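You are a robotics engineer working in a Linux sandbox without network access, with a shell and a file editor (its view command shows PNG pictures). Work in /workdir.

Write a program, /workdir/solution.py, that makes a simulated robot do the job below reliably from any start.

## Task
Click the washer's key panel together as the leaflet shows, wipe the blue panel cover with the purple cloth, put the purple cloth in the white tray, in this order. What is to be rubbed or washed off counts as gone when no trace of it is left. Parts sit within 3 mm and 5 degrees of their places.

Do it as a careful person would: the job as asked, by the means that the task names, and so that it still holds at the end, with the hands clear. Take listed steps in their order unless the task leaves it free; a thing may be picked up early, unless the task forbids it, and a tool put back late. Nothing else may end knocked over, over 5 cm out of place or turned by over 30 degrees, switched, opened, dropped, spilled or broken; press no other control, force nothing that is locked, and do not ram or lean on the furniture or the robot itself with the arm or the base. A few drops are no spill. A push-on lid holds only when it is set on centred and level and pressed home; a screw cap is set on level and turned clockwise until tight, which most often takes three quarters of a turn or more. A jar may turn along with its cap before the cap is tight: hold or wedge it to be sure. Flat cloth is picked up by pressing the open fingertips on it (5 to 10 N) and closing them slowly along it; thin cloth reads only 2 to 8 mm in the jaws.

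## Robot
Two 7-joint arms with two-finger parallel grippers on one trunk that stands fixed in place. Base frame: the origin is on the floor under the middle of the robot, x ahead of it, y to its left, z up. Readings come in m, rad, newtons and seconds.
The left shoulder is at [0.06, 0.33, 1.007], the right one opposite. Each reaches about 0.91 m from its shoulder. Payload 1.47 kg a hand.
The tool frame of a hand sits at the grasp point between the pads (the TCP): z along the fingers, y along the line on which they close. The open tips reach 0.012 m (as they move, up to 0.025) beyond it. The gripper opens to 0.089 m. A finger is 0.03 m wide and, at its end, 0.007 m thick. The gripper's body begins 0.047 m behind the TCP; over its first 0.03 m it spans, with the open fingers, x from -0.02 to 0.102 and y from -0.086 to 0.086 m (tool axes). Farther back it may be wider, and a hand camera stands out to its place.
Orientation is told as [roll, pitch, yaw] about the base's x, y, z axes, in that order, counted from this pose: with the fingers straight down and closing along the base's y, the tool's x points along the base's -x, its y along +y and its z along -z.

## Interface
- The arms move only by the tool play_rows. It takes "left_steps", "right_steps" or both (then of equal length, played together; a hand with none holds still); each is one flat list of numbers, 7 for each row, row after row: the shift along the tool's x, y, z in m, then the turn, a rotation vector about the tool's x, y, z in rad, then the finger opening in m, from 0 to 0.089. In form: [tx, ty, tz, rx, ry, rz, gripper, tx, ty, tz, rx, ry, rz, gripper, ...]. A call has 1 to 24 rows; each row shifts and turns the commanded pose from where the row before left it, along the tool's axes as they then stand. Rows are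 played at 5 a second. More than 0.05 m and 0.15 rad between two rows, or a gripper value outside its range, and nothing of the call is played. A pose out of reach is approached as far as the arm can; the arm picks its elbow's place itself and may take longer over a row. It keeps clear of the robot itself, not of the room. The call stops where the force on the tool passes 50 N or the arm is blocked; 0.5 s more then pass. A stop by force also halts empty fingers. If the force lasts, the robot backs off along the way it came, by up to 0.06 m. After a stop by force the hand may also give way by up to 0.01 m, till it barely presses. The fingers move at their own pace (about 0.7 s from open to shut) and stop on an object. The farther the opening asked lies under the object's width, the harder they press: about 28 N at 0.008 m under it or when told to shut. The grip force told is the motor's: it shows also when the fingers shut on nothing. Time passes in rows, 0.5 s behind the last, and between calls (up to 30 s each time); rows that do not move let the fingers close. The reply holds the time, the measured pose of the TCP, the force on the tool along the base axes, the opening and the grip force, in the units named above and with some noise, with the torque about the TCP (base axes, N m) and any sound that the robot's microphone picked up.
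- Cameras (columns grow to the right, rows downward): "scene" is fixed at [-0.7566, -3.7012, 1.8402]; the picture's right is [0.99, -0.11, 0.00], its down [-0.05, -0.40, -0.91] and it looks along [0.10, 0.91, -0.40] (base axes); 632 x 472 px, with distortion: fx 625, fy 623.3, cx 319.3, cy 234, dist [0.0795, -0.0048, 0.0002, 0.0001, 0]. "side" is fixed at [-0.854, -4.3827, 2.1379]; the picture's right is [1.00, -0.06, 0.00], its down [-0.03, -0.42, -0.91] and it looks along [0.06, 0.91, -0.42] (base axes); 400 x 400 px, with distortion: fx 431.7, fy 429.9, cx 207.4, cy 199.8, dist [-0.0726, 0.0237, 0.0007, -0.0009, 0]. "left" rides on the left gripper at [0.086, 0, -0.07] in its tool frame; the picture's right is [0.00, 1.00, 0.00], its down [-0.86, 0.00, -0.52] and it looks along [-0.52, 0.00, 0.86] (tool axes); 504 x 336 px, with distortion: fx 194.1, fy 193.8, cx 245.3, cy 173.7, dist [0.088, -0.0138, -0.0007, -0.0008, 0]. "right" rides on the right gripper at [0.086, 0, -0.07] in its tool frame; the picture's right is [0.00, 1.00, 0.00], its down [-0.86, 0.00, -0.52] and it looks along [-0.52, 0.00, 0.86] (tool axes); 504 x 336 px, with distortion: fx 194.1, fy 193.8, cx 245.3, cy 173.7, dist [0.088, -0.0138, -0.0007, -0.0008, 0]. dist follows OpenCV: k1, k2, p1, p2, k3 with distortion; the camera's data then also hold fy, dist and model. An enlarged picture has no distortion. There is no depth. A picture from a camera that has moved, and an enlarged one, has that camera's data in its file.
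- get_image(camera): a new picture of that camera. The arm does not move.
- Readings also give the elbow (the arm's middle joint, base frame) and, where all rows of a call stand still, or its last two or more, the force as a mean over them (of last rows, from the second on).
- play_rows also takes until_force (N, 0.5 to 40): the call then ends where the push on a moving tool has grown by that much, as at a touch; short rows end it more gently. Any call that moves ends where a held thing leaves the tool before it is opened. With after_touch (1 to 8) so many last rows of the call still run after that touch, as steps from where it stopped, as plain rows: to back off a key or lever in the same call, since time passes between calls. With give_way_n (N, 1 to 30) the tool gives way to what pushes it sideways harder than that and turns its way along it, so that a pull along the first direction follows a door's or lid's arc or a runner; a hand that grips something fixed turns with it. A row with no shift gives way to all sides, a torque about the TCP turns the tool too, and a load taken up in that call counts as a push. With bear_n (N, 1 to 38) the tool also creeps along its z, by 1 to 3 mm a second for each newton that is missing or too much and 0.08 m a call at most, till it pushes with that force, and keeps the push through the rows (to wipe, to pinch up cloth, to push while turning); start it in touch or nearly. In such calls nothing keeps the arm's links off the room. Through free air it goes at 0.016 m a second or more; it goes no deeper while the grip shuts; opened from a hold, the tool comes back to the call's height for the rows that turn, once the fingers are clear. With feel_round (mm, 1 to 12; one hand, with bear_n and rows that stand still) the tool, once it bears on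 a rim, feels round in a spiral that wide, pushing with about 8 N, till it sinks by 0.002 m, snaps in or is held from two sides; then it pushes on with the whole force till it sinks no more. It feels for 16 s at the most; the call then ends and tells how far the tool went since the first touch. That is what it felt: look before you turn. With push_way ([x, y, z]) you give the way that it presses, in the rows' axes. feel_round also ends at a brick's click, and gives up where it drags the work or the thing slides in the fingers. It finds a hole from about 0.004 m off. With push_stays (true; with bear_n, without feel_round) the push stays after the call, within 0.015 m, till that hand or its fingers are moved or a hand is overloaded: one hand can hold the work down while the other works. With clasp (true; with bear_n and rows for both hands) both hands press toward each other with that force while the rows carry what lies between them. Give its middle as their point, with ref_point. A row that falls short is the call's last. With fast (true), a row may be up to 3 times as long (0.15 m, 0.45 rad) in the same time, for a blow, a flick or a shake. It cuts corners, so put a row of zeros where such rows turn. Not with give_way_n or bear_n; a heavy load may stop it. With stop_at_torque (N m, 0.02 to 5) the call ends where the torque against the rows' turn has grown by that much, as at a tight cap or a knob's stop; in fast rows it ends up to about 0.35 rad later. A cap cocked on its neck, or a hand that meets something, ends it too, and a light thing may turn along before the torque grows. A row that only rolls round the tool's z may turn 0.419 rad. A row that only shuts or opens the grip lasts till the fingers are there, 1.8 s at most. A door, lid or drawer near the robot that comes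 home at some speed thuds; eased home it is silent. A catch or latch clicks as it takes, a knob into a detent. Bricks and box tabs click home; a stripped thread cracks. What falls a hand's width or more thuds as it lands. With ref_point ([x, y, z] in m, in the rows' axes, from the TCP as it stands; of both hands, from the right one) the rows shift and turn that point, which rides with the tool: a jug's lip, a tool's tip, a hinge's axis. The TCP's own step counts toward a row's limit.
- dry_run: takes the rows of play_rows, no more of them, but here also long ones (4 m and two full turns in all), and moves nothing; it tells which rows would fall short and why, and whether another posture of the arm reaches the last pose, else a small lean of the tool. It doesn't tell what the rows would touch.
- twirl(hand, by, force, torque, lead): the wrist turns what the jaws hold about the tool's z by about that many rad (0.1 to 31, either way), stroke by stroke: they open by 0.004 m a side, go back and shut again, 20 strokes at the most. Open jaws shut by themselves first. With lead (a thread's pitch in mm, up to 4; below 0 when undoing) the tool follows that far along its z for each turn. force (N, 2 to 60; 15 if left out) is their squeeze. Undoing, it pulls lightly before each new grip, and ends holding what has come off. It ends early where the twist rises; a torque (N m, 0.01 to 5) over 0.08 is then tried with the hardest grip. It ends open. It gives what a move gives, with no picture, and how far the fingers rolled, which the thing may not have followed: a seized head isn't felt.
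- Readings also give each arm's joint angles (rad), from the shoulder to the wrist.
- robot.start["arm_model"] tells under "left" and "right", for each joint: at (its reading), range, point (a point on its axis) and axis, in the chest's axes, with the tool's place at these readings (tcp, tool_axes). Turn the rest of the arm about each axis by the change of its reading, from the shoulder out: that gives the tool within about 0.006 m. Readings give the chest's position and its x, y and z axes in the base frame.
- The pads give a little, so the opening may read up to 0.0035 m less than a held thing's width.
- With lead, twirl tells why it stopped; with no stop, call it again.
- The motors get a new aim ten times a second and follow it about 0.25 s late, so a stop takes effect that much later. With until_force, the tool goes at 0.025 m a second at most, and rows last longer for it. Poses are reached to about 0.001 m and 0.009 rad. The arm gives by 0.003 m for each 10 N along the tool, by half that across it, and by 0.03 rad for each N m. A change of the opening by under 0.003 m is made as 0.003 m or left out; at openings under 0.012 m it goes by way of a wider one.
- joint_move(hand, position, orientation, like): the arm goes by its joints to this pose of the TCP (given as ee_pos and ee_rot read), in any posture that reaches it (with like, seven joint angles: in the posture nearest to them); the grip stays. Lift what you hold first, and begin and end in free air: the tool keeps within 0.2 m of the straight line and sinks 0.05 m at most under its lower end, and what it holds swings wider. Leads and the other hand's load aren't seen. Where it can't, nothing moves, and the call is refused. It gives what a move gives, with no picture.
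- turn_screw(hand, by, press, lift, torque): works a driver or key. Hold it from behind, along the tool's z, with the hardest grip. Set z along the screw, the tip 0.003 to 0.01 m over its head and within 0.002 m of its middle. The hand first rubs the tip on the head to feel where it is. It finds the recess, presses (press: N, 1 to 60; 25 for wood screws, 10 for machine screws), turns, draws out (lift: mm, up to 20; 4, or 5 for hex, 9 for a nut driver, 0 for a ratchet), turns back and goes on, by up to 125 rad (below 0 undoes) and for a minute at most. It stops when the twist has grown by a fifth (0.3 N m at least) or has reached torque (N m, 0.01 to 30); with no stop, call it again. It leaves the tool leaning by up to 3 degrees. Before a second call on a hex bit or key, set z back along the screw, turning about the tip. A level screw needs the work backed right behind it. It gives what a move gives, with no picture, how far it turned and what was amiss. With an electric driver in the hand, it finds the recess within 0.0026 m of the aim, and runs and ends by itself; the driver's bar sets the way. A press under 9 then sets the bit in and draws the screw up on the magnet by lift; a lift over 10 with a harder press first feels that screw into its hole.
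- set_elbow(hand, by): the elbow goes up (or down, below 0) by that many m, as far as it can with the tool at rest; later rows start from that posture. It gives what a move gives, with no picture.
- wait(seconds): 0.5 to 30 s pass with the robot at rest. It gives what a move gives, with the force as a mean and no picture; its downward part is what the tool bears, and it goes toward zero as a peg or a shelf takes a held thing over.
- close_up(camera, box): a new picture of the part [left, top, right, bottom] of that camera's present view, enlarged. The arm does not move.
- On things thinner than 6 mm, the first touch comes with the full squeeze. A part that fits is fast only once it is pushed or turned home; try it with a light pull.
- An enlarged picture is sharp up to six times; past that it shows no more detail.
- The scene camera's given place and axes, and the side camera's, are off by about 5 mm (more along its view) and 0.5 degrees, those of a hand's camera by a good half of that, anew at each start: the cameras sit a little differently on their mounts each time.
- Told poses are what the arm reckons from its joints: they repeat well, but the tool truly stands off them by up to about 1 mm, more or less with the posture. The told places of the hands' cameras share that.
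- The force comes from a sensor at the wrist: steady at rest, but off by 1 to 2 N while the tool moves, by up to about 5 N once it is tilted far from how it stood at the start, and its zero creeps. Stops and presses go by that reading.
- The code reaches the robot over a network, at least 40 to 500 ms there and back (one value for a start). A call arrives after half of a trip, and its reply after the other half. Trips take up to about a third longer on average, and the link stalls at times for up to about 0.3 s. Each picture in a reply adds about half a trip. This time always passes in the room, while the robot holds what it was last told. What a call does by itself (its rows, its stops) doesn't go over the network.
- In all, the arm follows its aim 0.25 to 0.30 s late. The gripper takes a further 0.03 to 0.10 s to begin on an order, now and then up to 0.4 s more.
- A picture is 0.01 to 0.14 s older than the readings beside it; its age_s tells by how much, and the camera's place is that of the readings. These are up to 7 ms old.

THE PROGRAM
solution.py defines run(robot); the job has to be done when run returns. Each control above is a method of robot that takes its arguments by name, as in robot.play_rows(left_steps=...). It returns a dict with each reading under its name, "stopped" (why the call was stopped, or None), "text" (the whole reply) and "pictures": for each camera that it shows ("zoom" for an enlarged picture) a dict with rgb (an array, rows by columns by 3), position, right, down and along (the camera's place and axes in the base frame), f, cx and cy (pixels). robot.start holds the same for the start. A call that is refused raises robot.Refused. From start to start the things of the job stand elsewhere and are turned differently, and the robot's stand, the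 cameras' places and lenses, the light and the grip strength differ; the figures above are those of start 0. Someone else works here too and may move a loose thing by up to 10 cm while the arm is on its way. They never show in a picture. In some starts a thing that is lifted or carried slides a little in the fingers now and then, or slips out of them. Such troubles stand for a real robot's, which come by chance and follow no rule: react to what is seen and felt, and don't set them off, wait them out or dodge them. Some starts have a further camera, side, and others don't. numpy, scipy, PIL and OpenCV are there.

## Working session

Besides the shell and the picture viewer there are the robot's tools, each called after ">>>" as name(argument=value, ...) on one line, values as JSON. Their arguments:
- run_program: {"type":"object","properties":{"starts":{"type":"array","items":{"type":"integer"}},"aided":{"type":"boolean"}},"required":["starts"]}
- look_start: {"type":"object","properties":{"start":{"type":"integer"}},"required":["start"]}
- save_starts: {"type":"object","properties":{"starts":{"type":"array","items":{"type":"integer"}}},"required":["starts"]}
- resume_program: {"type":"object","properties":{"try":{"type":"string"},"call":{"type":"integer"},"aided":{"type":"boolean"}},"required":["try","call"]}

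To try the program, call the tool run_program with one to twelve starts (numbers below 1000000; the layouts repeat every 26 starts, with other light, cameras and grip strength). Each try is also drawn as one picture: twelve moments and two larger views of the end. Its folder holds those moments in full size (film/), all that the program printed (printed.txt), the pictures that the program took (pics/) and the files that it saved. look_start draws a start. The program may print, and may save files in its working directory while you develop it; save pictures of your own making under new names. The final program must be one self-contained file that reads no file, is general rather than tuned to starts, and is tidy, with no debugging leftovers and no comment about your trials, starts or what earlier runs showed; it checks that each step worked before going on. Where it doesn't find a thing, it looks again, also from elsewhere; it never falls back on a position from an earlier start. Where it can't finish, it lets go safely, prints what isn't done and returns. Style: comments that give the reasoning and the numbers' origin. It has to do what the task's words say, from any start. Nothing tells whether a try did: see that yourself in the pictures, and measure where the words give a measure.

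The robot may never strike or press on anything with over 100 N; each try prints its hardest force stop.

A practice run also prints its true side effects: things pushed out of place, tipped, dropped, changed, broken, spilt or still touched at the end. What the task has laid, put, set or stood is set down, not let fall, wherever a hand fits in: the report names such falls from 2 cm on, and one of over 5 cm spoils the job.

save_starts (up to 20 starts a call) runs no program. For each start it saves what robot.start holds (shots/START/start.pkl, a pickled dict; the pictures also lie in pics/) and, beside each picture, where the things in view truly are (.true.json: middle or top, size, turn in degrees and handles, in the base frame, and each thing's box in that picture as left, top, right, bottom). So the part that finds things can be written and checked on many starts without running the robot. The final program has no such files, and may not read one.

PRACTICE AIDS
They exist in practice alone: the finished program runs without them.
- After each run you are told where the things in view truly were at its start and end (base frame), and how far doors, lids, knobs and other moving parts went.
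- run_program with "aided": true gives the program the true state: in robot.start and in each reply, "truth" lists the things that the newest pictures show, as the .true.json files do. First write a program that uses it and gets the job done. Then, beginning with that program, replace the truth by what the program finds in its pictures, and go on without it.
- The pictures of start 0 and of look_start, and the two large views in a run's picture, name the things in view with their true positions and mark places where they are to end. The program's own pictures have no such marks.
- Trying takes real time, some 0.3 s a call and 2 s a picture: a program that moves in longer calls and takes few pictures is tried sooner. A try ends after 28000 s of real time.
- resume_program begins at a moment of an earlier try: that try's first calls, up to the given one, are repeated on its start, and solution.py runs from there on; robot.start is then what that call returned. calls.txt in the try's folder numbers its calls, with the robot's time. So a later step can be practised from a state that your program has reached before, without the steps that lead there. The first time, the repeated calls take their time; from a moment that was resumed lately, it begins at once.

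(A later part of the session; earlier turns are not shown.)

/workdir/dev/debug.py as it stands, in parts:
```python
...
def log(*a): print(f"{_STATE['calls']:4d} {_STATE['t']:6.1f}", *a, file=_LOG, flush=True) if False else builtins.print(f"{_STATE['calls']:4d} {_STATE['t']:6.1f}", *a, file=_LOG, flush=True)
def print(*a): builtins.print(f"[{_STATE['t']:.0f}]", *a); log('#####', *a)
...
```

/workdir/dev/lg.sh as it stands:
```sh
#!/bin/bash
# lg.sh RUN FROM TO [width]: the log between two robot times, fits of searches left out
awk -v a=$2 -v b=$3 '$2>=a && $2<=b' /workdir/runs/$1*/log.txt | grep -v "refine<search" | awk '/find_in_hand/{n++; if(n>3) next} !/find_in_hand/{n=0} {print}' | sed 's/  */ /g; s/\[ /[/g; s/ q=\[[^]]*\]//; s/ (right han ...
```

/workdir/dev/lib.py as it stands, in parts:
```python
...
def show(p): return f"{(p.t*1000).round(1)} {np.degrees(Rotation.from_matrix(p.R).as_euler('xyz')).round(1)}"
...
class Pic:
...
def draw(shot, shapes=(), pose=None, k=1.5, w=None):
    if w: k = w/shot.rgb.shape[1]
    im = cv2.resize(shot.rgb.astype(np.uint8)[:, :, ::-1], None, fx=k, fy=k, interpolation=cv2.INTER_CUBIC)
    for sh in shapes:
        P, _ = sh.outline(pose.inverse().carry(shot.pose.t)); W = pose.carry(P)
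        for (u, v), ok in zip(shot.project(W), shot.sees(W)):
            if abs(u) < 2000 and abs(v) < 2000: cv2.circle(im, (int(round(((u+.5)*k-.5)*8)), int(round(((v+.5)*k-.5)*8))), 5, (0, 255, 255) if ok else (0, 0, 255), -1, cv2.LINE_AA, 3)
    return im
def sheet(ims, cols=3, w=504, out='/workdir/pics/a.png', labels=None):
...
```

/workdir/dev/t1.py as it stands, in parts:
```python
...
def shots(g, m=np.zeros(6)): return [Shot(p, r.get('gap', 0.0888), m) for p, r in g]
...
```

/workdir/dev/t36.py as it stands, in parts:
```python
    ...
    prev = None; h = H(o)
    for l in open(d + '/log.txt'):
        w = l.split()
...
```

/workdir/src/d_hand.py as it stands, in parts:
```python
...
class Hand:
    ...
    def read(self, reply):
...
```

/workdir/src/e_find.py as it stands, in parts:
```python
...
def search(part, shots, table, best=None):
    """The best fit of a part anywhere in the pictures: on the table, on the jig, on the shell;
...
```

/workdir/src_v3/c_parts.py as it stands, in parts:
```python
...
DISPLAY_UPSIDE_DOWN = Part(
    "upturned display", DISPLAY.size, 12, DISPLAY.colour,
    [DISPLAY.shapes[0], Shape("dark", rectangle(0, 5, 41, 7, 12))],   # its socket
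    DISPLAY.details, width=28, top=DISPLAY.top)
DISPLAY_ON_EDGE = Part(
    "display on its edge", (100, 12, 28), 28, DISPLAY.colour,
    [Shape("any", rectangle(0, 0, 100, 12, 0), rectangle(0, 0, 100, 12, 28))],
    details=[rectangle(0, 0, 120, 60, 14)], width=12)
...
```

```bash
cd /workdir && cat runs/053_start89/printed.txt | cut -c1-170 | sed -n 1,40p; ls runs/053_start89 | grep state; dev/lg.sh 053_start89 0 99999 230 | awk '$1>=168 && $1<=200' | grep -v "fit " | head -40
```

```text
[0] plan {'board': [], 'displayR': [], 'display': [], 'cover': [12], 'cap': [104], 'cloth': []}
[143] Done: the board on its pins
[300] Done: the display on its header
[325] STAGED DROP cover 12 [723.8  76.6 811.6] [180.  -30.1 -89.1]
[327]   the blue cover slipped out of the fingers
[388]   the jaws did not close on the blue cover
[431]   the blue cover had to be slid clear first
[456]   the jaws did not close on the blue cover
[500]   the blue cover had to be slid clear first
[526]   the jaws did not close on the blue cover
[569]   the blue cover had to be slid clear first
[595]   the jaws did not close on the blue cover
[639]   the blue cover had to be slid clear first
[672]   the jaws did not close on the blue cover
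[716]   the blue cover had to be slid clear first
[741]   the jaws did not close on the blue cover
[784]   the blue cover had to be slid clear first
[810]   the jaws did not close on the blue cover
[853]   the blue cover had to be slid clear first
[855] Giving up: 15 tries have failed. Not done: the cover on the shell, the silver cap in hole 1, the silver cap in hole 2, the silver cap in hole 3, the silver cap in h
state_153.pkl
state_21.pkl
state_40.pkl
state_71.pkl
 168 323.1 L carry<fit_cover n=13 p=[723.8 76.1 811.6] a=[-89.1 30.1 -0. ] d=[-0.5 -0.2 -0.5] gap=57.3 F=[-0.2 -0.1 -0.5] e=0.34
 169 324.9 L carry<fit_cover n=4 p=[723.8 76.6 811.6] a=[-89.1 30.1 -0. ] d=[-0.5 0.3 -0.5] gap=64.5 F=[-0.6 -0.1 0.4] e=0.34
 169 324.9 ##### STAGED DROP cover 12 [723.8 76.6 811.6] [180. -30.1 -89.1]
 170 327.0 L carry<fit_cover n=4 p=[723.7 76.6 811.7] a=[-89.1 30.1 -0. ] d=[-0.6 0.3 -0.4] gap=0.0 F=[-0.5 -0.3 0.2] e=0.34
 170 327.0 ##### the blue cover slipped out of the fingers
 171 328.7 L withdraw<insist n=5 p=[724.3 76.6 829. ] a=[-89.1 30.1 -0. ] d=[0. 0.3 -0.4] gap=0.0 F=[-0.5 -0.2 0.3] e=0.34
 172 332.5 L travel<measure_shell n=15 p=[723.9 51.6 849.8] a=[0.2 31.1 -0.1] d=[0.5 0.6 0.1] gap=88.7 F=[-0.6 -0.2 0.2] e=0.19
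 175 332.5 PIC 41 left measure_shell<fit_cover [(332, 504), (332, 504)]
 176 337.5 L travel<find n=16 p=[507. 69.7 826.4] a=[-86.1 30.3 0. ] d=[-0.6 -0.9 -0.3] gap=88.7 F=[-0.4 -0.4 0.2] e=0.40
 178 337.5 PIC 42 left find<fit_cover [(332, 504)]
 179 340.2 L travel<find n=7 p=[557.7 70.8 826.8] a=[-86.3 29.8 0. ] d=[0.1 0.2 0.1] gap=88.7 F=[-0.4 -0.1 0.4] e=0.40
 181 340.2 PIC 43 left find<fit_cover [(332, 504)]
 182 364.1 L travel<survey n=14 p=[583.2 79.8 954.8] a=[-0.2 30.9 0.2] d=[0.1 -0.2 -0.3] gap=88.7 F=[-0.7 -0.2 0.1] e=0.29
 183 364.1 PIC 44 left survey<leads []
 184 370.3 L travel<find n=15 p=[658.6 99.5 840. ] a=[-89.4 30.2 0. ] d=[0.2 -0.3 0.1] gap=88.7 F=[-0.3 -0.3 0.2] e=0.39
 186 370.3 PIC 45 left find<fit_cover [(332, 504)]
 187 372.7 L travel<find n=5 p=[707.7 100.2 839.8] a=[-89.4 29.9 0. ] d=[-0.7 0.4 -0.1] gap=88.7 F=[-0.6 -0.3 0.4] e=0.37
 189 372.7 PIC 46 left find<fit_cover [(332, 504)]
 190 376.0 L take<pick_up n=9 p=[690. 73.9 797.4] a=[-102.2 27.3 25.5] d=[-0.2 -0.2 -0.8] gap=74.7 F=[-0.4 -0.4 0.5] e=0.38
 191 377.9 L touch<take n=6 p=[699.4 73.7 777.3] a=[-102.1 27.3 25.5] d=[0.1 -0.4 1.7] gap=75.3 F=[-1.8 -0.1 3.8] e=0.37
 192 379.1 L take<pick_up n=2 p=[699.4 73.7 777.2] a=[-102.1 27.4 25.4] d=[0.1 -0.4 1.6] gap=75.3 F=[-1.6 0. 3.8] e=0.37
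 193 385.4 L jaws<take n=4 p=[700.7 74.1 778.9] a=[-102.5 27.2 26.3] d=[1.4 0. 3.3] gap=60.1 F=[-1.6 0.1 5.7] e=0.37
 194 387.6 L jaws<take n=4 p=[700.6 74.1 778.7] a=[-102.4 27.2 26.3] d=[1.3 0. 3.1] gap=74.4 F=[-1. -0.2 -0.2] e=0.37
 194 387.6 ##### the jaws did not close on the blue cover
 195 390.1 L withdraw<insist n=9 p=[699.4 74.1 829.1] a=[-102.1 27.3 25.5] d=[0.1 0. -0.3] gap=74.4 F=[-0.6 -0.3 0.3] e=0.38
 196 394.9 L travel<measure_shell n=20 p=[723.9 51.1 850.3] a=[-0.1 30.9 0.1] d=[0.3 0.2 0.5] gap=88.3 F=[-0.4 -0.3 0.2] e=0.19
 199 394.9 PIC 47 left measure_shell<fit_cover [(332, 504), (332, 504)]
 200 399.6 L travel<find n=15 p=[660.7 100. 837.7] a=[-89.6 30.2 -0.2] d=[0.7 0.7 -0.4] gap=88.3 F=[-0.4 -0.1 0.3] e=0.38
```

```bash
cd /workdir && cat runs/053_start91/printed.txt | cut -c1-170 | sed -n 1,30p; ls runs/053_start91 | grep state;  cat runs/053_start92/printed.txt | cut -c1-170 | sed -n 1,14p; ls runs/053_start92 | grep state; cat dev/lib.py
```

```text
[0] plan {'board': [], 'displayR': [3], 'display': [8], 'cover': [15], 'cap': [172], 'cloth': [65]}
[121] Done: the board on its pins
[157] STAGED DROP displayR 3 [ 698.5 -248.2  800.9] [-179.8  -10.    97.8]
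[158]   the black display slipped out of the fingers
[233] STAGED DROP display 8 [722.2 108.2 817.5] [179.9 -19.9 -89.9]
[235]   the black display slipped out of the fingers
[307]   the black display is not to be found within the left hand's reach
[367]   the black display is not to be found within the right hand's reach
[434]   the black display is not to be found within the left hand's reach
[489]   the upturned display is not to be found within the right hand's reach
[535]   the fingers met something on the way to the upturned display
[616]   the black display is not to be found within the right hand's reach
[706]   the black display is not to be found within the left hand's reach
[743]   the fingers met something on the way to the upturned display
[831]   the black display is not to be found within the right hand's reach
[920]   the black display is not to be found within the left hand's reach
[974]   the fingers met something on the way to the upturned display
[1059]   the black display is not to be found within the right hand's reach
[1136]   the black display is not to be found within the left hand's reach
[1224]   the fingers met something on the way to the upturned display
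[1299]   the black display is not to be found within the right hand's reach
[1377]   the black display is not to be found within the left hand's reach
[1420]   the fingertips find nothing where the part was seen
[1490]   the black display is not to be found within the right hand's reach
[1561]   the black display is not to be found within the left hand's reach
[1655]   the fingertips find nothing where the part was seen
[1748]   the black display is not to be found within the right hand's reach
[1856]   the black display is not to be found within the left hand's reach
[1932]   the upturned display is not to be found within the right hand's reach
[2145]   the jaws did not close on the upturned display
state_20.pkl
state_39.pkl
state_72.pkl
[0] plan {'board': [3], 'displayR': [], 'display': [9], 'cover': [8], 'cap': [91], 'cloth': [74]}
[88] STAGED DROP board 3 [655.3 117.6 816.3] [180.  -15.   -0.4]
[90]   the green circuit board slipped out of the fingers
[124] Done: the board on its pins
[200] STAGED DROP display 9 [746.4 138.8 818.1] [-179.9  -20.1  -90.1]
[202]   the black display slipped out of the fingers
[247]   the display lay beside its header and had to be slid on
[290]   the display lay beside its header and had to be slid on
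[334]   the display lay beside its header and had to be slid on
[374]   the display lay beside its header and had to be slid on
[414]   the display lay beside its header and had to be slid on
[458]   the display lay beside its header and had to be slid on
[498]   the display lay beside its header and had to be slid on
[538]   the display lay beside its header and had to be slid on
state_20.pkl
state_39.pkl
state_90.pkl
import pickle, glob, time, sys, os
for f in sorted(glob.glob('/workdir/src/*.py')): exec(open(f).read())
np.set_printoptions(suppress=True, linewidth=220, precision=2)
def show(p): return f"{(p.t*1000).round(1)} {np.degrees(Rotation.from_matrix(p.R).as_euler('xyz')).round(1)}"
def R_(run): return glob.glob(f'/workdir/runs/{run}*')[0]
class Pic:
    def __init__(s, run, n):
        d = pickle.load(open(f'{R_(run)}/shots/{n:03d}.pkl', 'rb')); s.__dict__.update(d)
        s.shots = [Shot(p, d['gap'], Pose(*d['mount']), d['tint']) for p in d['pics']]
        s.tool, s.held = Pose(*d['tool']), Pose(*d['held']); s.expected = s.tool @ s.held
def features(shapes, pose, shots):
    out = {}
    for sh in shots:
        e = find_edges(shapes, pose, sh, 0.8*MM)
        if not e: continue
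        miss = ((sh.project(pose.carry(e[0])) - e[1]) * e[2]).sum(1) / e[3]
        met = (e[4] > 0) & (abs(miss) < np.maximum(0.4*MM, 0.6/e[3]))
        for k in set(e[5]): out.setdefault(int(k), []).extend(zip(met[e[5] == k], miss[e[5] == k]*1000))
    return {k: (len(v), round(float(np.mean([a for a, b in v])), 2), round(float(np.median([b for a, b in v])), 2)) for k, v in sorted(out.items())}
def draw(shot, shapes=(), pose=None, k=1.5, w=None):
    if w: k = w/shot.rgb.shape[1]
    im = cv2.resize(shot.rgb.astype(np.uint8)[:, :, ::-1], None, fx=k, fy=k, interpolation=cv2.INTER_CUBIC)
    for sh in shapes:
        P, _ = sh.outline(pose.inverse().carry(shot.pose.t)); W = pose.carry(P)
        for (u, v), ok in zip(shot.project(W), shot.sees(W)):
            if abs(u) < 2000 and abs(v) < 2000: cv2.circle(im, (int(round(((u+.5)*k-.5)*8)), int(round(((v+.5)*k-.5)*8))), 5, (0, 255, 255) if ok else (0, 0, 255), -1, cv2.LINE_AA, 3)
    return im
def sheet(ims, cols=3, w=504, out='/workdir/pics/a.png', labels=None):
    h = int(w*2/3); cs = []
    for i, im in enumerate(ims):
        k = min(w/im.shape[1], h/im.shape[0]); im = cv2.resize(im, None, fx=k, fy=k, interpolation=cv2.INTER_AREA if k < 1 else cv2.INTER_CUBIC)[:h, :w]
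        c = np.zeros((h, w, 3), np.uint8); c[:im.shape[0], :im.shape[1]] = im
        if labels: cv2.putText(c, str(labels[i]), (4, 16), 0, 0.5, (0, 255, 255), 1)
        cs.append(c)
    while len(cs) % cols: cs.append(np.zeros_like(cs[0]))
    cv2.imwrite(out, np.vstack([np.hstack(cs[i:i+cols]) for i in range(0, len(cs), cols)]))
```

```bash
cd /workdir && dev/lg.sh 053_start91 235 540 200 | grep -v " [LR] travel" | grep -v "fit .*refine<search" | cut -c1-190 | awk '/PIC|#####|refine<find|take/' | head -70
```

```text
 144 235.2 ##### the black display slipped out of the fingers
 148 238.8 PIC 37 left measure_header<fit_display [(332, 504)]
 151 241.1 PIC 38 left find<see_display [(332, 504)]
 154 243.3 PIC 39 left find<see_display [(332, 504)]
 154 243.3 fit display refine<find [747.1 155.4 777.1] [-37.2 -0. -89.9] moved [-3.6 -12.9 15.7] [-37.2 -0. -0. ] share 0.17 lost 9 n 146
 156 259.1 PIC 40 left survey<leads []
 158 272.8 PIC 41 left survey<leads []
 160 284.0 PIC 42 left survey<leads []
 162 296.3 PIC 43 left survey<leads []
 164 307.0 PIC 44 left survey<leads []
 164 307.0 ##### the black display is not to be found within the left hand's reach
 167 319.4 PIC 45 right survey<leads []
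 169 330.5 PIC 46 right survey<leads []
 171 344.7 PIC 47 right survey<leads []
 173 355.8 PIC 48 right survey<leads []
 175 367.1 PIC 49 right survey<leads []
 175 367.1 ##### the black display is not to be found within the right hand's reach
 178 382.9 PIC 50 left survey<leads []
 180 394.9 PIC 51 left survey<leads []
 182 406.1 PIC 52 left survey<leads []
 184 421.5 PIC 53 left survey<leads []
 186 434.5 PIC 54 left survey<leads []
 186 434.5 ##### the black display is not to be found within the left hand's reach
 189 448.4 PIC 55 right survey<leads []
 192 452.6 PIC 56 right find<look_for_display [(332, 504)]
 195 454.8 PIC 57 right find<look_for_display [(332, 504)]
 195 454.8 fit other refine<find [702.8 49.7 746. ] [-29.9 -3.3 91. ] moved [-1.4 -5.5 -31.8] [-21.5 -0.7 0.5] share 0.28 lost 1 n 131
 197 458.0 PIC 58 right survey<leads []
 199 461.0 PIC 59 right survey<leads []
 202 464.4 PIC 60 right find<look_for_display [(332, 504)]
 205 466.6 PIC 61 right find<look_for_display [(332, 504)]
 205 466.6 fit other refine<find [700.8 76.3 785.3] [-10.3 -0.5 -88. ] moved [-3.4 -3.3 6.8] [-10.3 -0.5 1.7] share 0.21 lost 2 n 100
 207 471.9 PIC 62 right survey<leads []
 209 483.5 PIC 63 right survey<leads []
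 212 486.7 PIC 64 right find<look_for_display [(332, 504)]
 215 488.9 PIC 65 right find<look_for_display [(332, 504)]
 215 488.9 fit other refine<find [723.6 91.5 784.5] [-33.5 0.3 90. ] moved [0.5 -5.2 11. ] [-33.5 0.3 0. ] share 0.37 lost 1 n 174
 215 488.9 ##### the upturned display is not to be found within the right hand's reach
 219 497.0 PIC 66 left survey<leads []
 222 499.6 PIC 67 left find<look_for_display [(332, 504)]
 225 501.8 PIC 68 left find<look_for_display [(332, 504)]
 225 501.8 fit other refine<find [685.6 108.6 735.4] [20.1 -0.2 90.8] moved [0.1 0.9 -20. ] [20.1 -0.2 -0.5] share 0.30 lost 1 n 143
 228 517.6 PIC 69 left find<look_for_display [(332, 504)]
 231 519.8 PIC 70 left find<look_for_display [(332, 504)]
 231 519.8 fit other refine<find [697.7 108.9 754.8] [-0.7 -1. 90.6] moved [-0.3 -0.2 0.8] [-0.7 -1. -0.2] share 0.59 lost 0 n 273
 231 519.8 fit other refine<find [697.3 108.9 753.8] [0.3 0.2 90.8] moved [0.2 0.2 -0.9] [0.3 0.2 0.2] share 0.57 lost 0 n 263
 233 523.0 PIC 71 left round<hand_over_display []
 235 525.6 PIC 72 left round<move_display []
 237 533.4 L take<pick_up n=4 p=[694.9 104.5 807.2] a=[-119.1 9.9 0. ] d=[-0.3 -0.5 0.4] gap=74.9 F=[0.4 -0.1 0. ] e=0.33
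 238 535.3 L touch<take n=6 p=[695.5 104.9 794.8] a=[-119.2 9.9 0.4] d=[0. 0. 0.] gap=74.9 F=[-0.5 0.2 1.3] e=0.33 stopped in row 6 
 238 535.3 ##### the fingers met something on the way to the upturned display
```

```bash
cd /workdir && dev/lg.sh 053_start92 202 292 220 | cut -c1-200 | head -60
```

```text
 134 203.3 L withdraw<insist n=5 p=[746.9 138.5 829.5] a=[-90.1 20.1 0.1] d=[0.4 0.1 -0.4] gap=0.0 F=[-0.4 -0.4 -0.2] e=0.31
 135 205.0 L travel<measure_header n=5 p=[761. 206.9 863.1] a=[-90. 20. -0.3] d=[0.2 0.2 -0.1] gap=88.9 F=[-0.5 -0.3 0.2] e=0.33
 137 205.0 PIC 35 left measure_header<fit_display [(332, 504)]
 137 205.0 fit board measure_header<fit_display [761.2 47.1 759.7] [-0.1 0. -89.9] moved [0.2 0.1 -0.1] [-0.1 0. 0. ] share 0.61 lost 1 n 267
 138 207.1 L travel<find n=5 p=[711. 176.1 856.7] a=[-89.9 19.7 -0. ] d=[0.1 -0.6 -0.5] gap=88.9 F=[-0.2 -0.3 -0.2] e=0.34
 140 207.1 PIC 36 left find<see_display [(332, 504)]
 141 209.2 L travel<find n=5 p=[761.1 176.7 857. ] a=[-89.9 19.7 -0. ] d=[0.2 0. -0.2] gap=88.9 F=[-0.3 -0.2 -0.2] e=0.32
 143 209.2 PIC 37 left find<see_display [(332, 504)]
 143 209.2 fit display refine<find [764.7 152. 765.3] [23.6 0. -89.9] moved [0.3 3.8 3.5] [23.6 0. -0. ] share 0.25 lost 7 n 218
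 144 214.4 L travel<find n=5 p=[696.4 163.7 866.2] a=[-89.9 20.3 0.1] d=[0.2 -0.2 0.1] gap=88.9 F=[-0.3 -0.5 0. ] e=0.34
 146 214.4 PIC 38 left find<see_display [(332, 504)]
 147 216.5 L travel<find n=5 p=[746.5 163.7 866.6] a=[-89.9 20.2 0. ] d=[0.3 -0.2 0.5] gap=88.9 F=[-0.3 -0.3 0. ] e=0.33
 149 216.5 PIC 39 left find<see_display [(332, 504)]
 149 216.5 fit display refine<find [746. 139.4 771.2] [-38. -0.5 -90.1] moved [0.2 -0.5 0.3] [-0.3 0. -0.1] share 0.94 lost 0 n 826
 150 221.4 L travel<feel_for n=18 p=[754.9 139.5 818.1] a=[-0.1 29.9 0.3] d=[-0.2 0.1 -0.6] gap=49.9 F=[0.7 -0.8 -0.4] e=0.21
 151 222.2 L feel_for<drag n=1 p=[755. 139.4 818.2] a=[-0.1 29.9 0.3] d=[-0. -0.1 -0.2] gap=49.9 F=[0.5 -0.8 -0.4] e=0.21
 152 225.8 L touch<feel_for n=22 p=[756. 139.8 806.7] a=[-0.1 29.9 0.3] d=[0. 0. 0.] gap=49.9 F=[0.6 -0.7 -0.3] e=0.21 stopped in row 15
 153 227.1 L feel_for<drag n=3 p=[755.1 139.7 807.1] a=[-0.1 29.9 0.3] d=[-0.9 -0.1 0.4] gap=49.9 F=[0.6 -0.5 0.4] e=0.21
 154 228.7 L bear<drag n=5 p=[755.4 139.7 806.6] a=[0.1 30.1 0.1] d=[0.4 -0.4 3. ] gap=49.9 F=[1.1 0.2 3.2] e=0.21
 155 230.8 L drag<fit_display n=7 p=[759.7 144.6 803.3] a=[-0.1 29.9 0.3] d=[-0.8 -0.2 -0.3] gap=49.9 F=[0.5 -0.6 -0.2] e=0.21
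 156 232.5 L bear<drag n=5 p=[760. 144.7 802.8] a=[0.1 30.1 0.1] d=[0.7 -0.4 2.9] gap=49.9 F=[1.3 -0.2 2.6] e=0.21
 157 234.5 L drag<fit_display n=7 p=[764.1 149.7 800. ] a=[-0.1 29.9 0.3] d=[-0.7 -0.1 0.1] gap=49.9 F=[0.6 -0.6 -0.6] e=0.21
 158 236.2 L bear<drag n=5 p=[762.8 150.2 795.1] a=[-0.1 29.9 0.3] d=[-0.6 0.1 -0.7] gap=49.9 F=[0.5 -0.5 -0.3] e=0.21
 159 238.3 L drag<fit_display n=7 p=[768.4 154.7 795.7] a=[-0.1 29.9 0.3] d=[-0.5 -0.1 -0.1] gap=49.9 F=[0.6 -0.5 -0.5] e=0.22
 160 243.5 L wiggle<fit_display n=23 p=[765.1 154.8 792.7] a=[-0.1 29.9 0.3] d=[-0.8 -0.3 -0.1] gap=49.9 F=[0.5 -0.7 -0.6] e=0.21
 161 245.0 L wiggle<fit_display n=4 p=[764.1 154.8 792.7] a=[-0.1 29.9 0.3] d=[-1. 0. 0.] gap=49.9 F=[0.7 -0.7 -0.6] e=0.21
 162 246.7 L rise<fit_display n=5 p=[764. 154.9 812.3] a=[-0.1 29.9 0.3] d=[-1.1 0.1 -0.4] gap=49.9 F=[0.7 -0.6 -0.5] e=0.22
 162 246.7 ##### the display lay beside its header and had to be slid on
 163 248.3 L withdraw<insist n=5 p=[764.5 154.7 829.9] a=[-0.1 29.9 0.3] d=[-0.1 -0.1 -0. ] gap=49.9 F=[0.8 -0.5 -0.5] e=0.22
 164 252.2 L travel<measure_header n=16 p=[760.6 206.2 863.2] a=[-90.1 20. 0.1] d=[-0.3 -0.3 0.1] gap=88.9 F=[-0.4 -0.4 -0.1] e=0.34
 166 252.2 PIC 40 left measure_header<fit_display [(332, 504)]
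 166 252.2 fit board measure_header<fit_display [761.2 47.3 759.8] [-0.1 0. -90. ] moved [-0.2 -0.1 0.1] [-0.1 0. -0.1] share 0.65 lost 0 n 282
 167 254.3 L travel<find n=5 p=[695.8 164.3 866.3] a=[-90.1 20. 0.1] d=[-0.3 0.6 -0.3] gap=88.9 F=[-0.3 -0.3 0.1] e=0.34
 169 254.3 PIC 41 left find<see_display [(332, 504)]
 170 256.4 L travel<find n=5 p=[745.4 163.7 866.8] a=[-90.1 20. 0.1] d=[-0.7 -0. 0.2] gap=88.9 F=[-0.5 -0.1 0.1] e=0.33
 172 256.4 PIC 42 left find<see_display [(332, 504)]
 172 256.4 fit display refine<find [742. 140.1 773.2] [-50.8 -0.7 -90.1] moved [-0.7 -4.4 -1. ] [-12.8 -0.1 -0.1] share 0.88 lost 0 n 771
 173 261.2 L travel<feel_for n=18 p=[753.1 140.3 819.5] a=[0.1 30. -0.3] d=[0.1 0.1 0.7] gap=49.9 F=[0.4 -0.5 -0.5] e=0.22
 174 262.1 L feel_for<drag n=1 p=[753.1 140.2 819.5] a=[0.1 30. -0.3] d=[0.1 -0.1 0.4] gap=49.9 F=[0.7 -0.6 -0.6] e=0.22
 175 265.7 L touch<feel_for n=22 p=[753.7 140.2 806.1] a=[-0. 30. -0.2] d=[0. 0. 0.] gap=49.9 F=[1.2 -0.7 0.2] e=0.21 stopped in row 15
 176 267.0 L feel_for<drag n=3 p=[753.7 140.2 806.4] a=[0.1 30. -0.3] d=[0. 0. 0.3] gap=49.9 F=[0.6 -0.5 -0.1] e=0.22
 177 268.7 L bear<drag n=5 p=[753.3 140.4 806.1] a=[-0. 30.3 -0.3] d=[0.7 -0.1 3.4] gap=49.9 F=[1.8 -1.2 2.6] e=0.22
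 178 270.7 L drag<fit_display n=7 p=[757.3 143.7 802.7] a=[-0. 30. -0.3] d=[-0.5 -0.1 -0. ] gap=49.9 F=[0.5 -0.8 -0.4] e=0.22
 179 272.4 L bear<drag n=5 p=[756.2 143.5 799.5] a=[-0. 30. -0.3] d=[-0.4 -0.6 0.5] gap=49.9 F=[0.7 -0.5 -0.4] e=0.22
 180 274.5 L drag<fit_display n=7 p=[760.9 147.4 799.6] a=[-0. 30. -0.3] d=[-0.9 -0.1 0.6] gap=49.9 F=[0.5 -0.7 -0.4] e=0.22
 181 276.1 L bear<drag n=5 p=[759.5 147.6 795.9] a=[-0. 30. -0.3] d=[-1. -0.2 0.6] gap=49.9 F=[0.5 -0.7 -0.3] e=0.22
 182 278.2 L drag<fit_display n=7 p=[764.9 150.6 795.8] a=[-0. 30. -0.3] d=[-0.8 -0.5 0.5] gap=49.9 F=[0.5 -0.5 -0.3] e=0.22
 183 279.9 L bear<drag n=5 p=[763.5 151.6 792.2] a=[-0. 30. -0.3] d=[-1. 0.2 0.5] gap=49.9 F=[0.6 -0.5 -0.3] e=0.22
 184 281.9 L drag<fit_display n=7 p=[768.1 154.5 793.7] a=[0.6 30. -0.3] d=[-1.6 -0.2 2. ] gap=49.9 F=[-3. -0.3 2.5] e=0.22
 185 287.2 L wiggle<fit_display n=23 p=[766.9 155.5 793. ] a=[0.2 30.4 -0.4] d=[0.2 0.5 4.3] gap=49.9 F=[0.3 -0.5 3.5] e=0.22
 186 288.7 L wiggle<fit_display n=4 p=[765.7 154.8 793.5] a=[0.2 30.4 -0.4] d=[-1.2 -0.7 0.5] gap=49.9 F=[0.5 -0.3 -0.2] e=0.22
 187 290.3 L rise<fit_display n=5 p=[765.8 155.2 813.6] a=[0.2 30.4 -0.4] d=[-1.1 -0.3 0.6] gap=49.9 F=[0.5 -0.7 0. ] e=0.22
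 187 290.3 ##### the display lay beside its header and had to be slid on
 188 292.0 L withdraw<insist n=5 p=[765.7 155.2 830.1] a=[0.2 30.4 -0.4] d=[-0.7 -0.1 0.2] gap=49.9 F=[0.8 -0.5 -0.6] e=0.23
```

```bash
cd /workdir && python - <<'E'
exec(open('/workdir/dev/lib.py').read())
ims=[];lab=[]
for run,n,k in (('053_start91',39,0),('053_start91',39,1),('053_start91',70,1),('053_start92',39,1),('053_start92',42,1),('053_start89',46,0)):
    ims.append(draw(Pic(run,n).shots[k],k=1)); lab.append(f'{run} {n}')
sheet(ims,3,504,labels=lab)
E
```

```text
(no output)
```

View /workdir/pics/a.png

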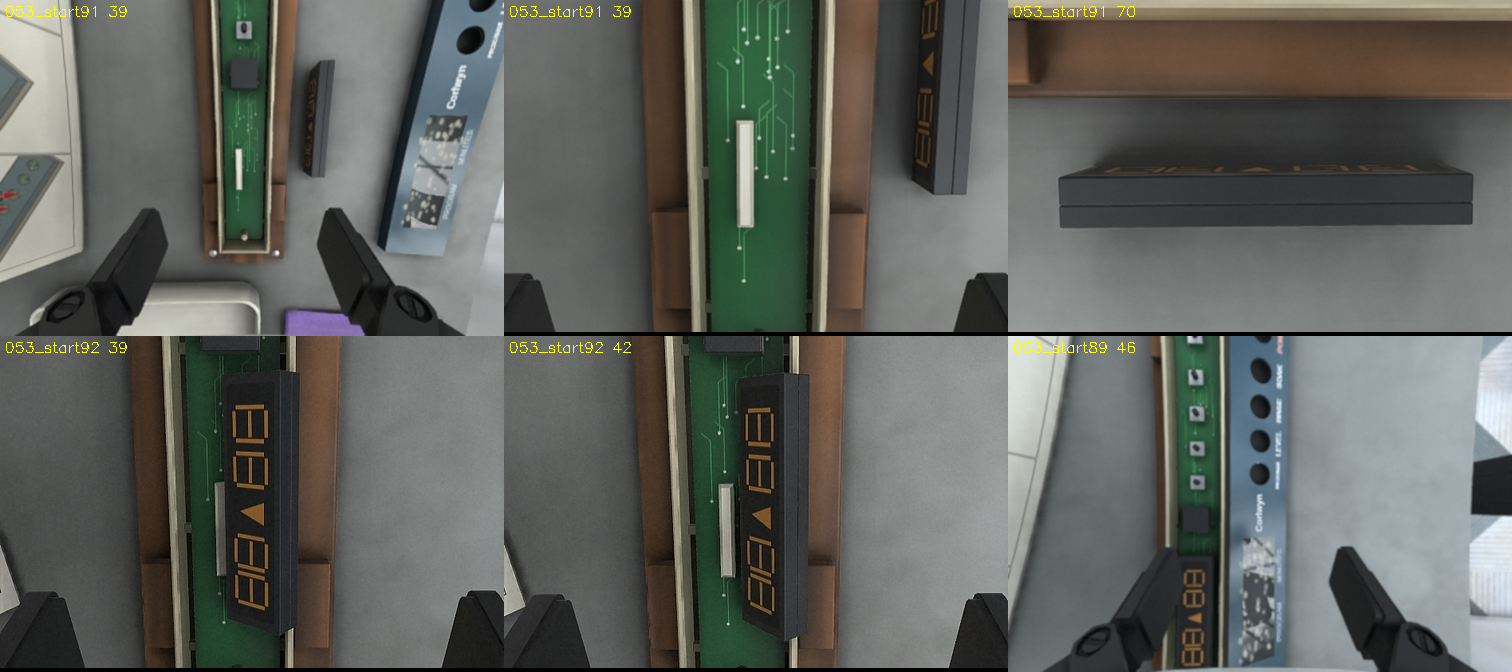

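```bash
cd /workdir && cat > dev/t40.py <<'E'
exec(open('/workdir/dev/lib.py').read())
import re
from multiprocessing import Pool
# close looks made for the upturned or on-edge display: compare both models
jobs = []
for d in sorted(glob.glob('/workdir/runs/04[2-9]_*') + glob.glob('/workdir/runs/05*')):
    if not os.path.exists(d + '/log.txt'): continue
    L = open(d + '/log.txt').read().split('\n'); pics = []; got = 0
    for i, l in enumerate(L):
        if ' PIC ' in l: pics.append((int(l.split('PIC')[1].split()[0]), l))
        if 'PIC' in l and 'round<hand_over_display' in l and len(pics) > 2:
            prev = [x for x in L[max(0, i - 8):i] if 'fit ' in x]
            if prev and 'fit other' in prev[-1] and got < 2:
                got += 1; jobs.append((os.path.basename(d), pics[-3][0], pics[-2][0], re.sub(' +', ' ', prev[-1])[-130:]))
def work(j):
    run, a, b, l = j; A, B = Pic(run, a), Pic(run, b); shots = B.shots + A.shots; out = f'{run} {b}'
    for part in (DISPLAY_UPSIDE_DOWN, DISPLAY_ON_EDGE):
        f = search(part, shots, B.table)
        out += f' | {show(f.pose)} s {f.share:.2f} c {f.closeness:.2f} l {f.lost} n {f.count}' if f else ' | none'
    return re.sub(' +', ' ', out)
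with Pool(8) as p:
    for o in p.map(work, jobs): print(o)
E
nproc; time python dev/t40.py
```

```text
2
042_start70 115 | [700.7 13.4 741.3] [ 0. 0. 90.] s 0.94 c 0.76 l 0 n 431 | [710.3 13.9 725.3] [ 2.6 2. -89.9] s 0.71 c 0.48 l 0 n 199
042_start70 131 | [700.6 13.4 741. ] [ 0. 0. 90.] s 0.93 c 0.75 l 0 n 428 | [710.3 13.8 725.4] [-3. -1.6 90.1] s 0.73 c 0.46 l 0 n 204
043_start70 15 | [670. 7.4 741.6] [ 0. 0. 103.2] s 0.97 c 0.84 l 0 n 447 | [718.9 -0.4 755.5] [28.1 0.2 89.9] s 0.81 c 0.61 l 0 n 228
043_start70 39 | [658.7 5. 741. ] [ 0. 0. -90.2] s 0.95 c 0.74 l 0 n 436 | [747.8 73.1 707.1] [17.7 -1.2 90.7] s 0.61 c 0.39 l 0 n 171
045_start70 15 | [670.1 7.3 740.5] [ 0. 0. 103.2] s 0.93 c 0.81 l 0 n 429 | [719.2 -4.1 754.6] [-29.3 -0.1 -90.1] s 0.78 c 0.57 l 0 n 219
045_start70 37 | [639.2 -94. 742. ] [ 0. 0. -88.7] s 0.93 c 0.62 l 0 n 437 | [631.6 -97.4 735.1] [ 4.1 0.2 91.3] s 0.68 c 0.50 l 0 n 191
048_start70 13 | [670. 7.2 741.3] [ 0. 0. 103.2] s 0.97 c 0.90 l 0 n 444 | [719.3 -15.7 754.9] [27.7 -0.2 90.1] s 0.77 c 0.63 l 0 n 215
048_start70 35 | [629.4 -41.1 741.6] [ 0. 0. -90.5] s 0.94 c 0.75 l 0 n 432 | [720.5 8.8 750.5] [21. 0.2 89.8] s 0.85 c 0.63 l 0 n 164
051_start71 63 | [ 696.2 -176.2 756.6] [ 0.3 -0.1 94.3] s 0.61 c 0.42 l 0 n 281 | [ 688.4 -176.9 742.1] [ 0. 0. 94.3] s 0.89 c 0.64 l 0 n 248
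053_start90 64 | [688.7 108.5 740.6] [ 0. 0. 90.7] s 0.93 c 0.75 l 0 n 428 | [683.5 108.7 725.9] [-5.8 -0.1 90.7] s 0.55 c 0.49 l 0 n 155
053_start90 85 | [666.1 88.1 741. ] [ 0. 0. 89.9] s 0.96 c 0.74 l 0 n 442 | [718.4 -1.2 755. ] [27.9 0.1 90.1] s 0.61 c 0.39 l 0 n 159
053_start91 70 | [697.3 108.9 753.8] [ 0. 0. 90.8] s 0.57 c 0.37 l 0 n 264 | [689.5 108.8 738.9] [ 0. 0. 90.7] s 0.86 c 0.61 l 0 n 242
053_start91 88 | [698.1 107.1 740.7] [-5.4 -1.5 90.5] s 0.60 c 0.47 l 0 n 283 | [690.1 111.2 740.2] [ 0. 0. -89.5] s 0.79 c 0.69 l 0 n 200
053_start93 74 | [679. 137.6 740.9] [ 0. 0. 81.6] s 0.97 c 0.82 l 0 n 448 | [718.1 97. 755.9] [23.5 0.1 90.1] s 0.57 c 0.45 l 0 n 159
053_start93 94 | [676.2 143.9 741.2] [ 0. 0. 56.9] s 0.96 c 0.82 l 0 n 443 | [719.6 32.6 755.6] [28.7 -0.2 90.2] s 0.73 c 0.48 l 0 n 200
053_start96 47 | [ 682.4 -208.3 741.6] [ 25.5 -0.1 -69.8] s 0.55 c 0.41 l 0 n 260 | [ 675.4 -206.1 742.1] [ 0. 0. 110.2] s 0.84 c 0.67 l 0 n 235
053_start96 65 | [ 682.6 -207.6 742. ] [ 27.6 0.2 -69.8] s 0.55 c 0.38 l 0 n 260 | [ 675.2 -206. 742.3] [ 0. 0. 110.2] s 0.87 c 0.68 l 0 n 243
real	0m13.560s
user	0m23.661s
sys	0m1.556s
```

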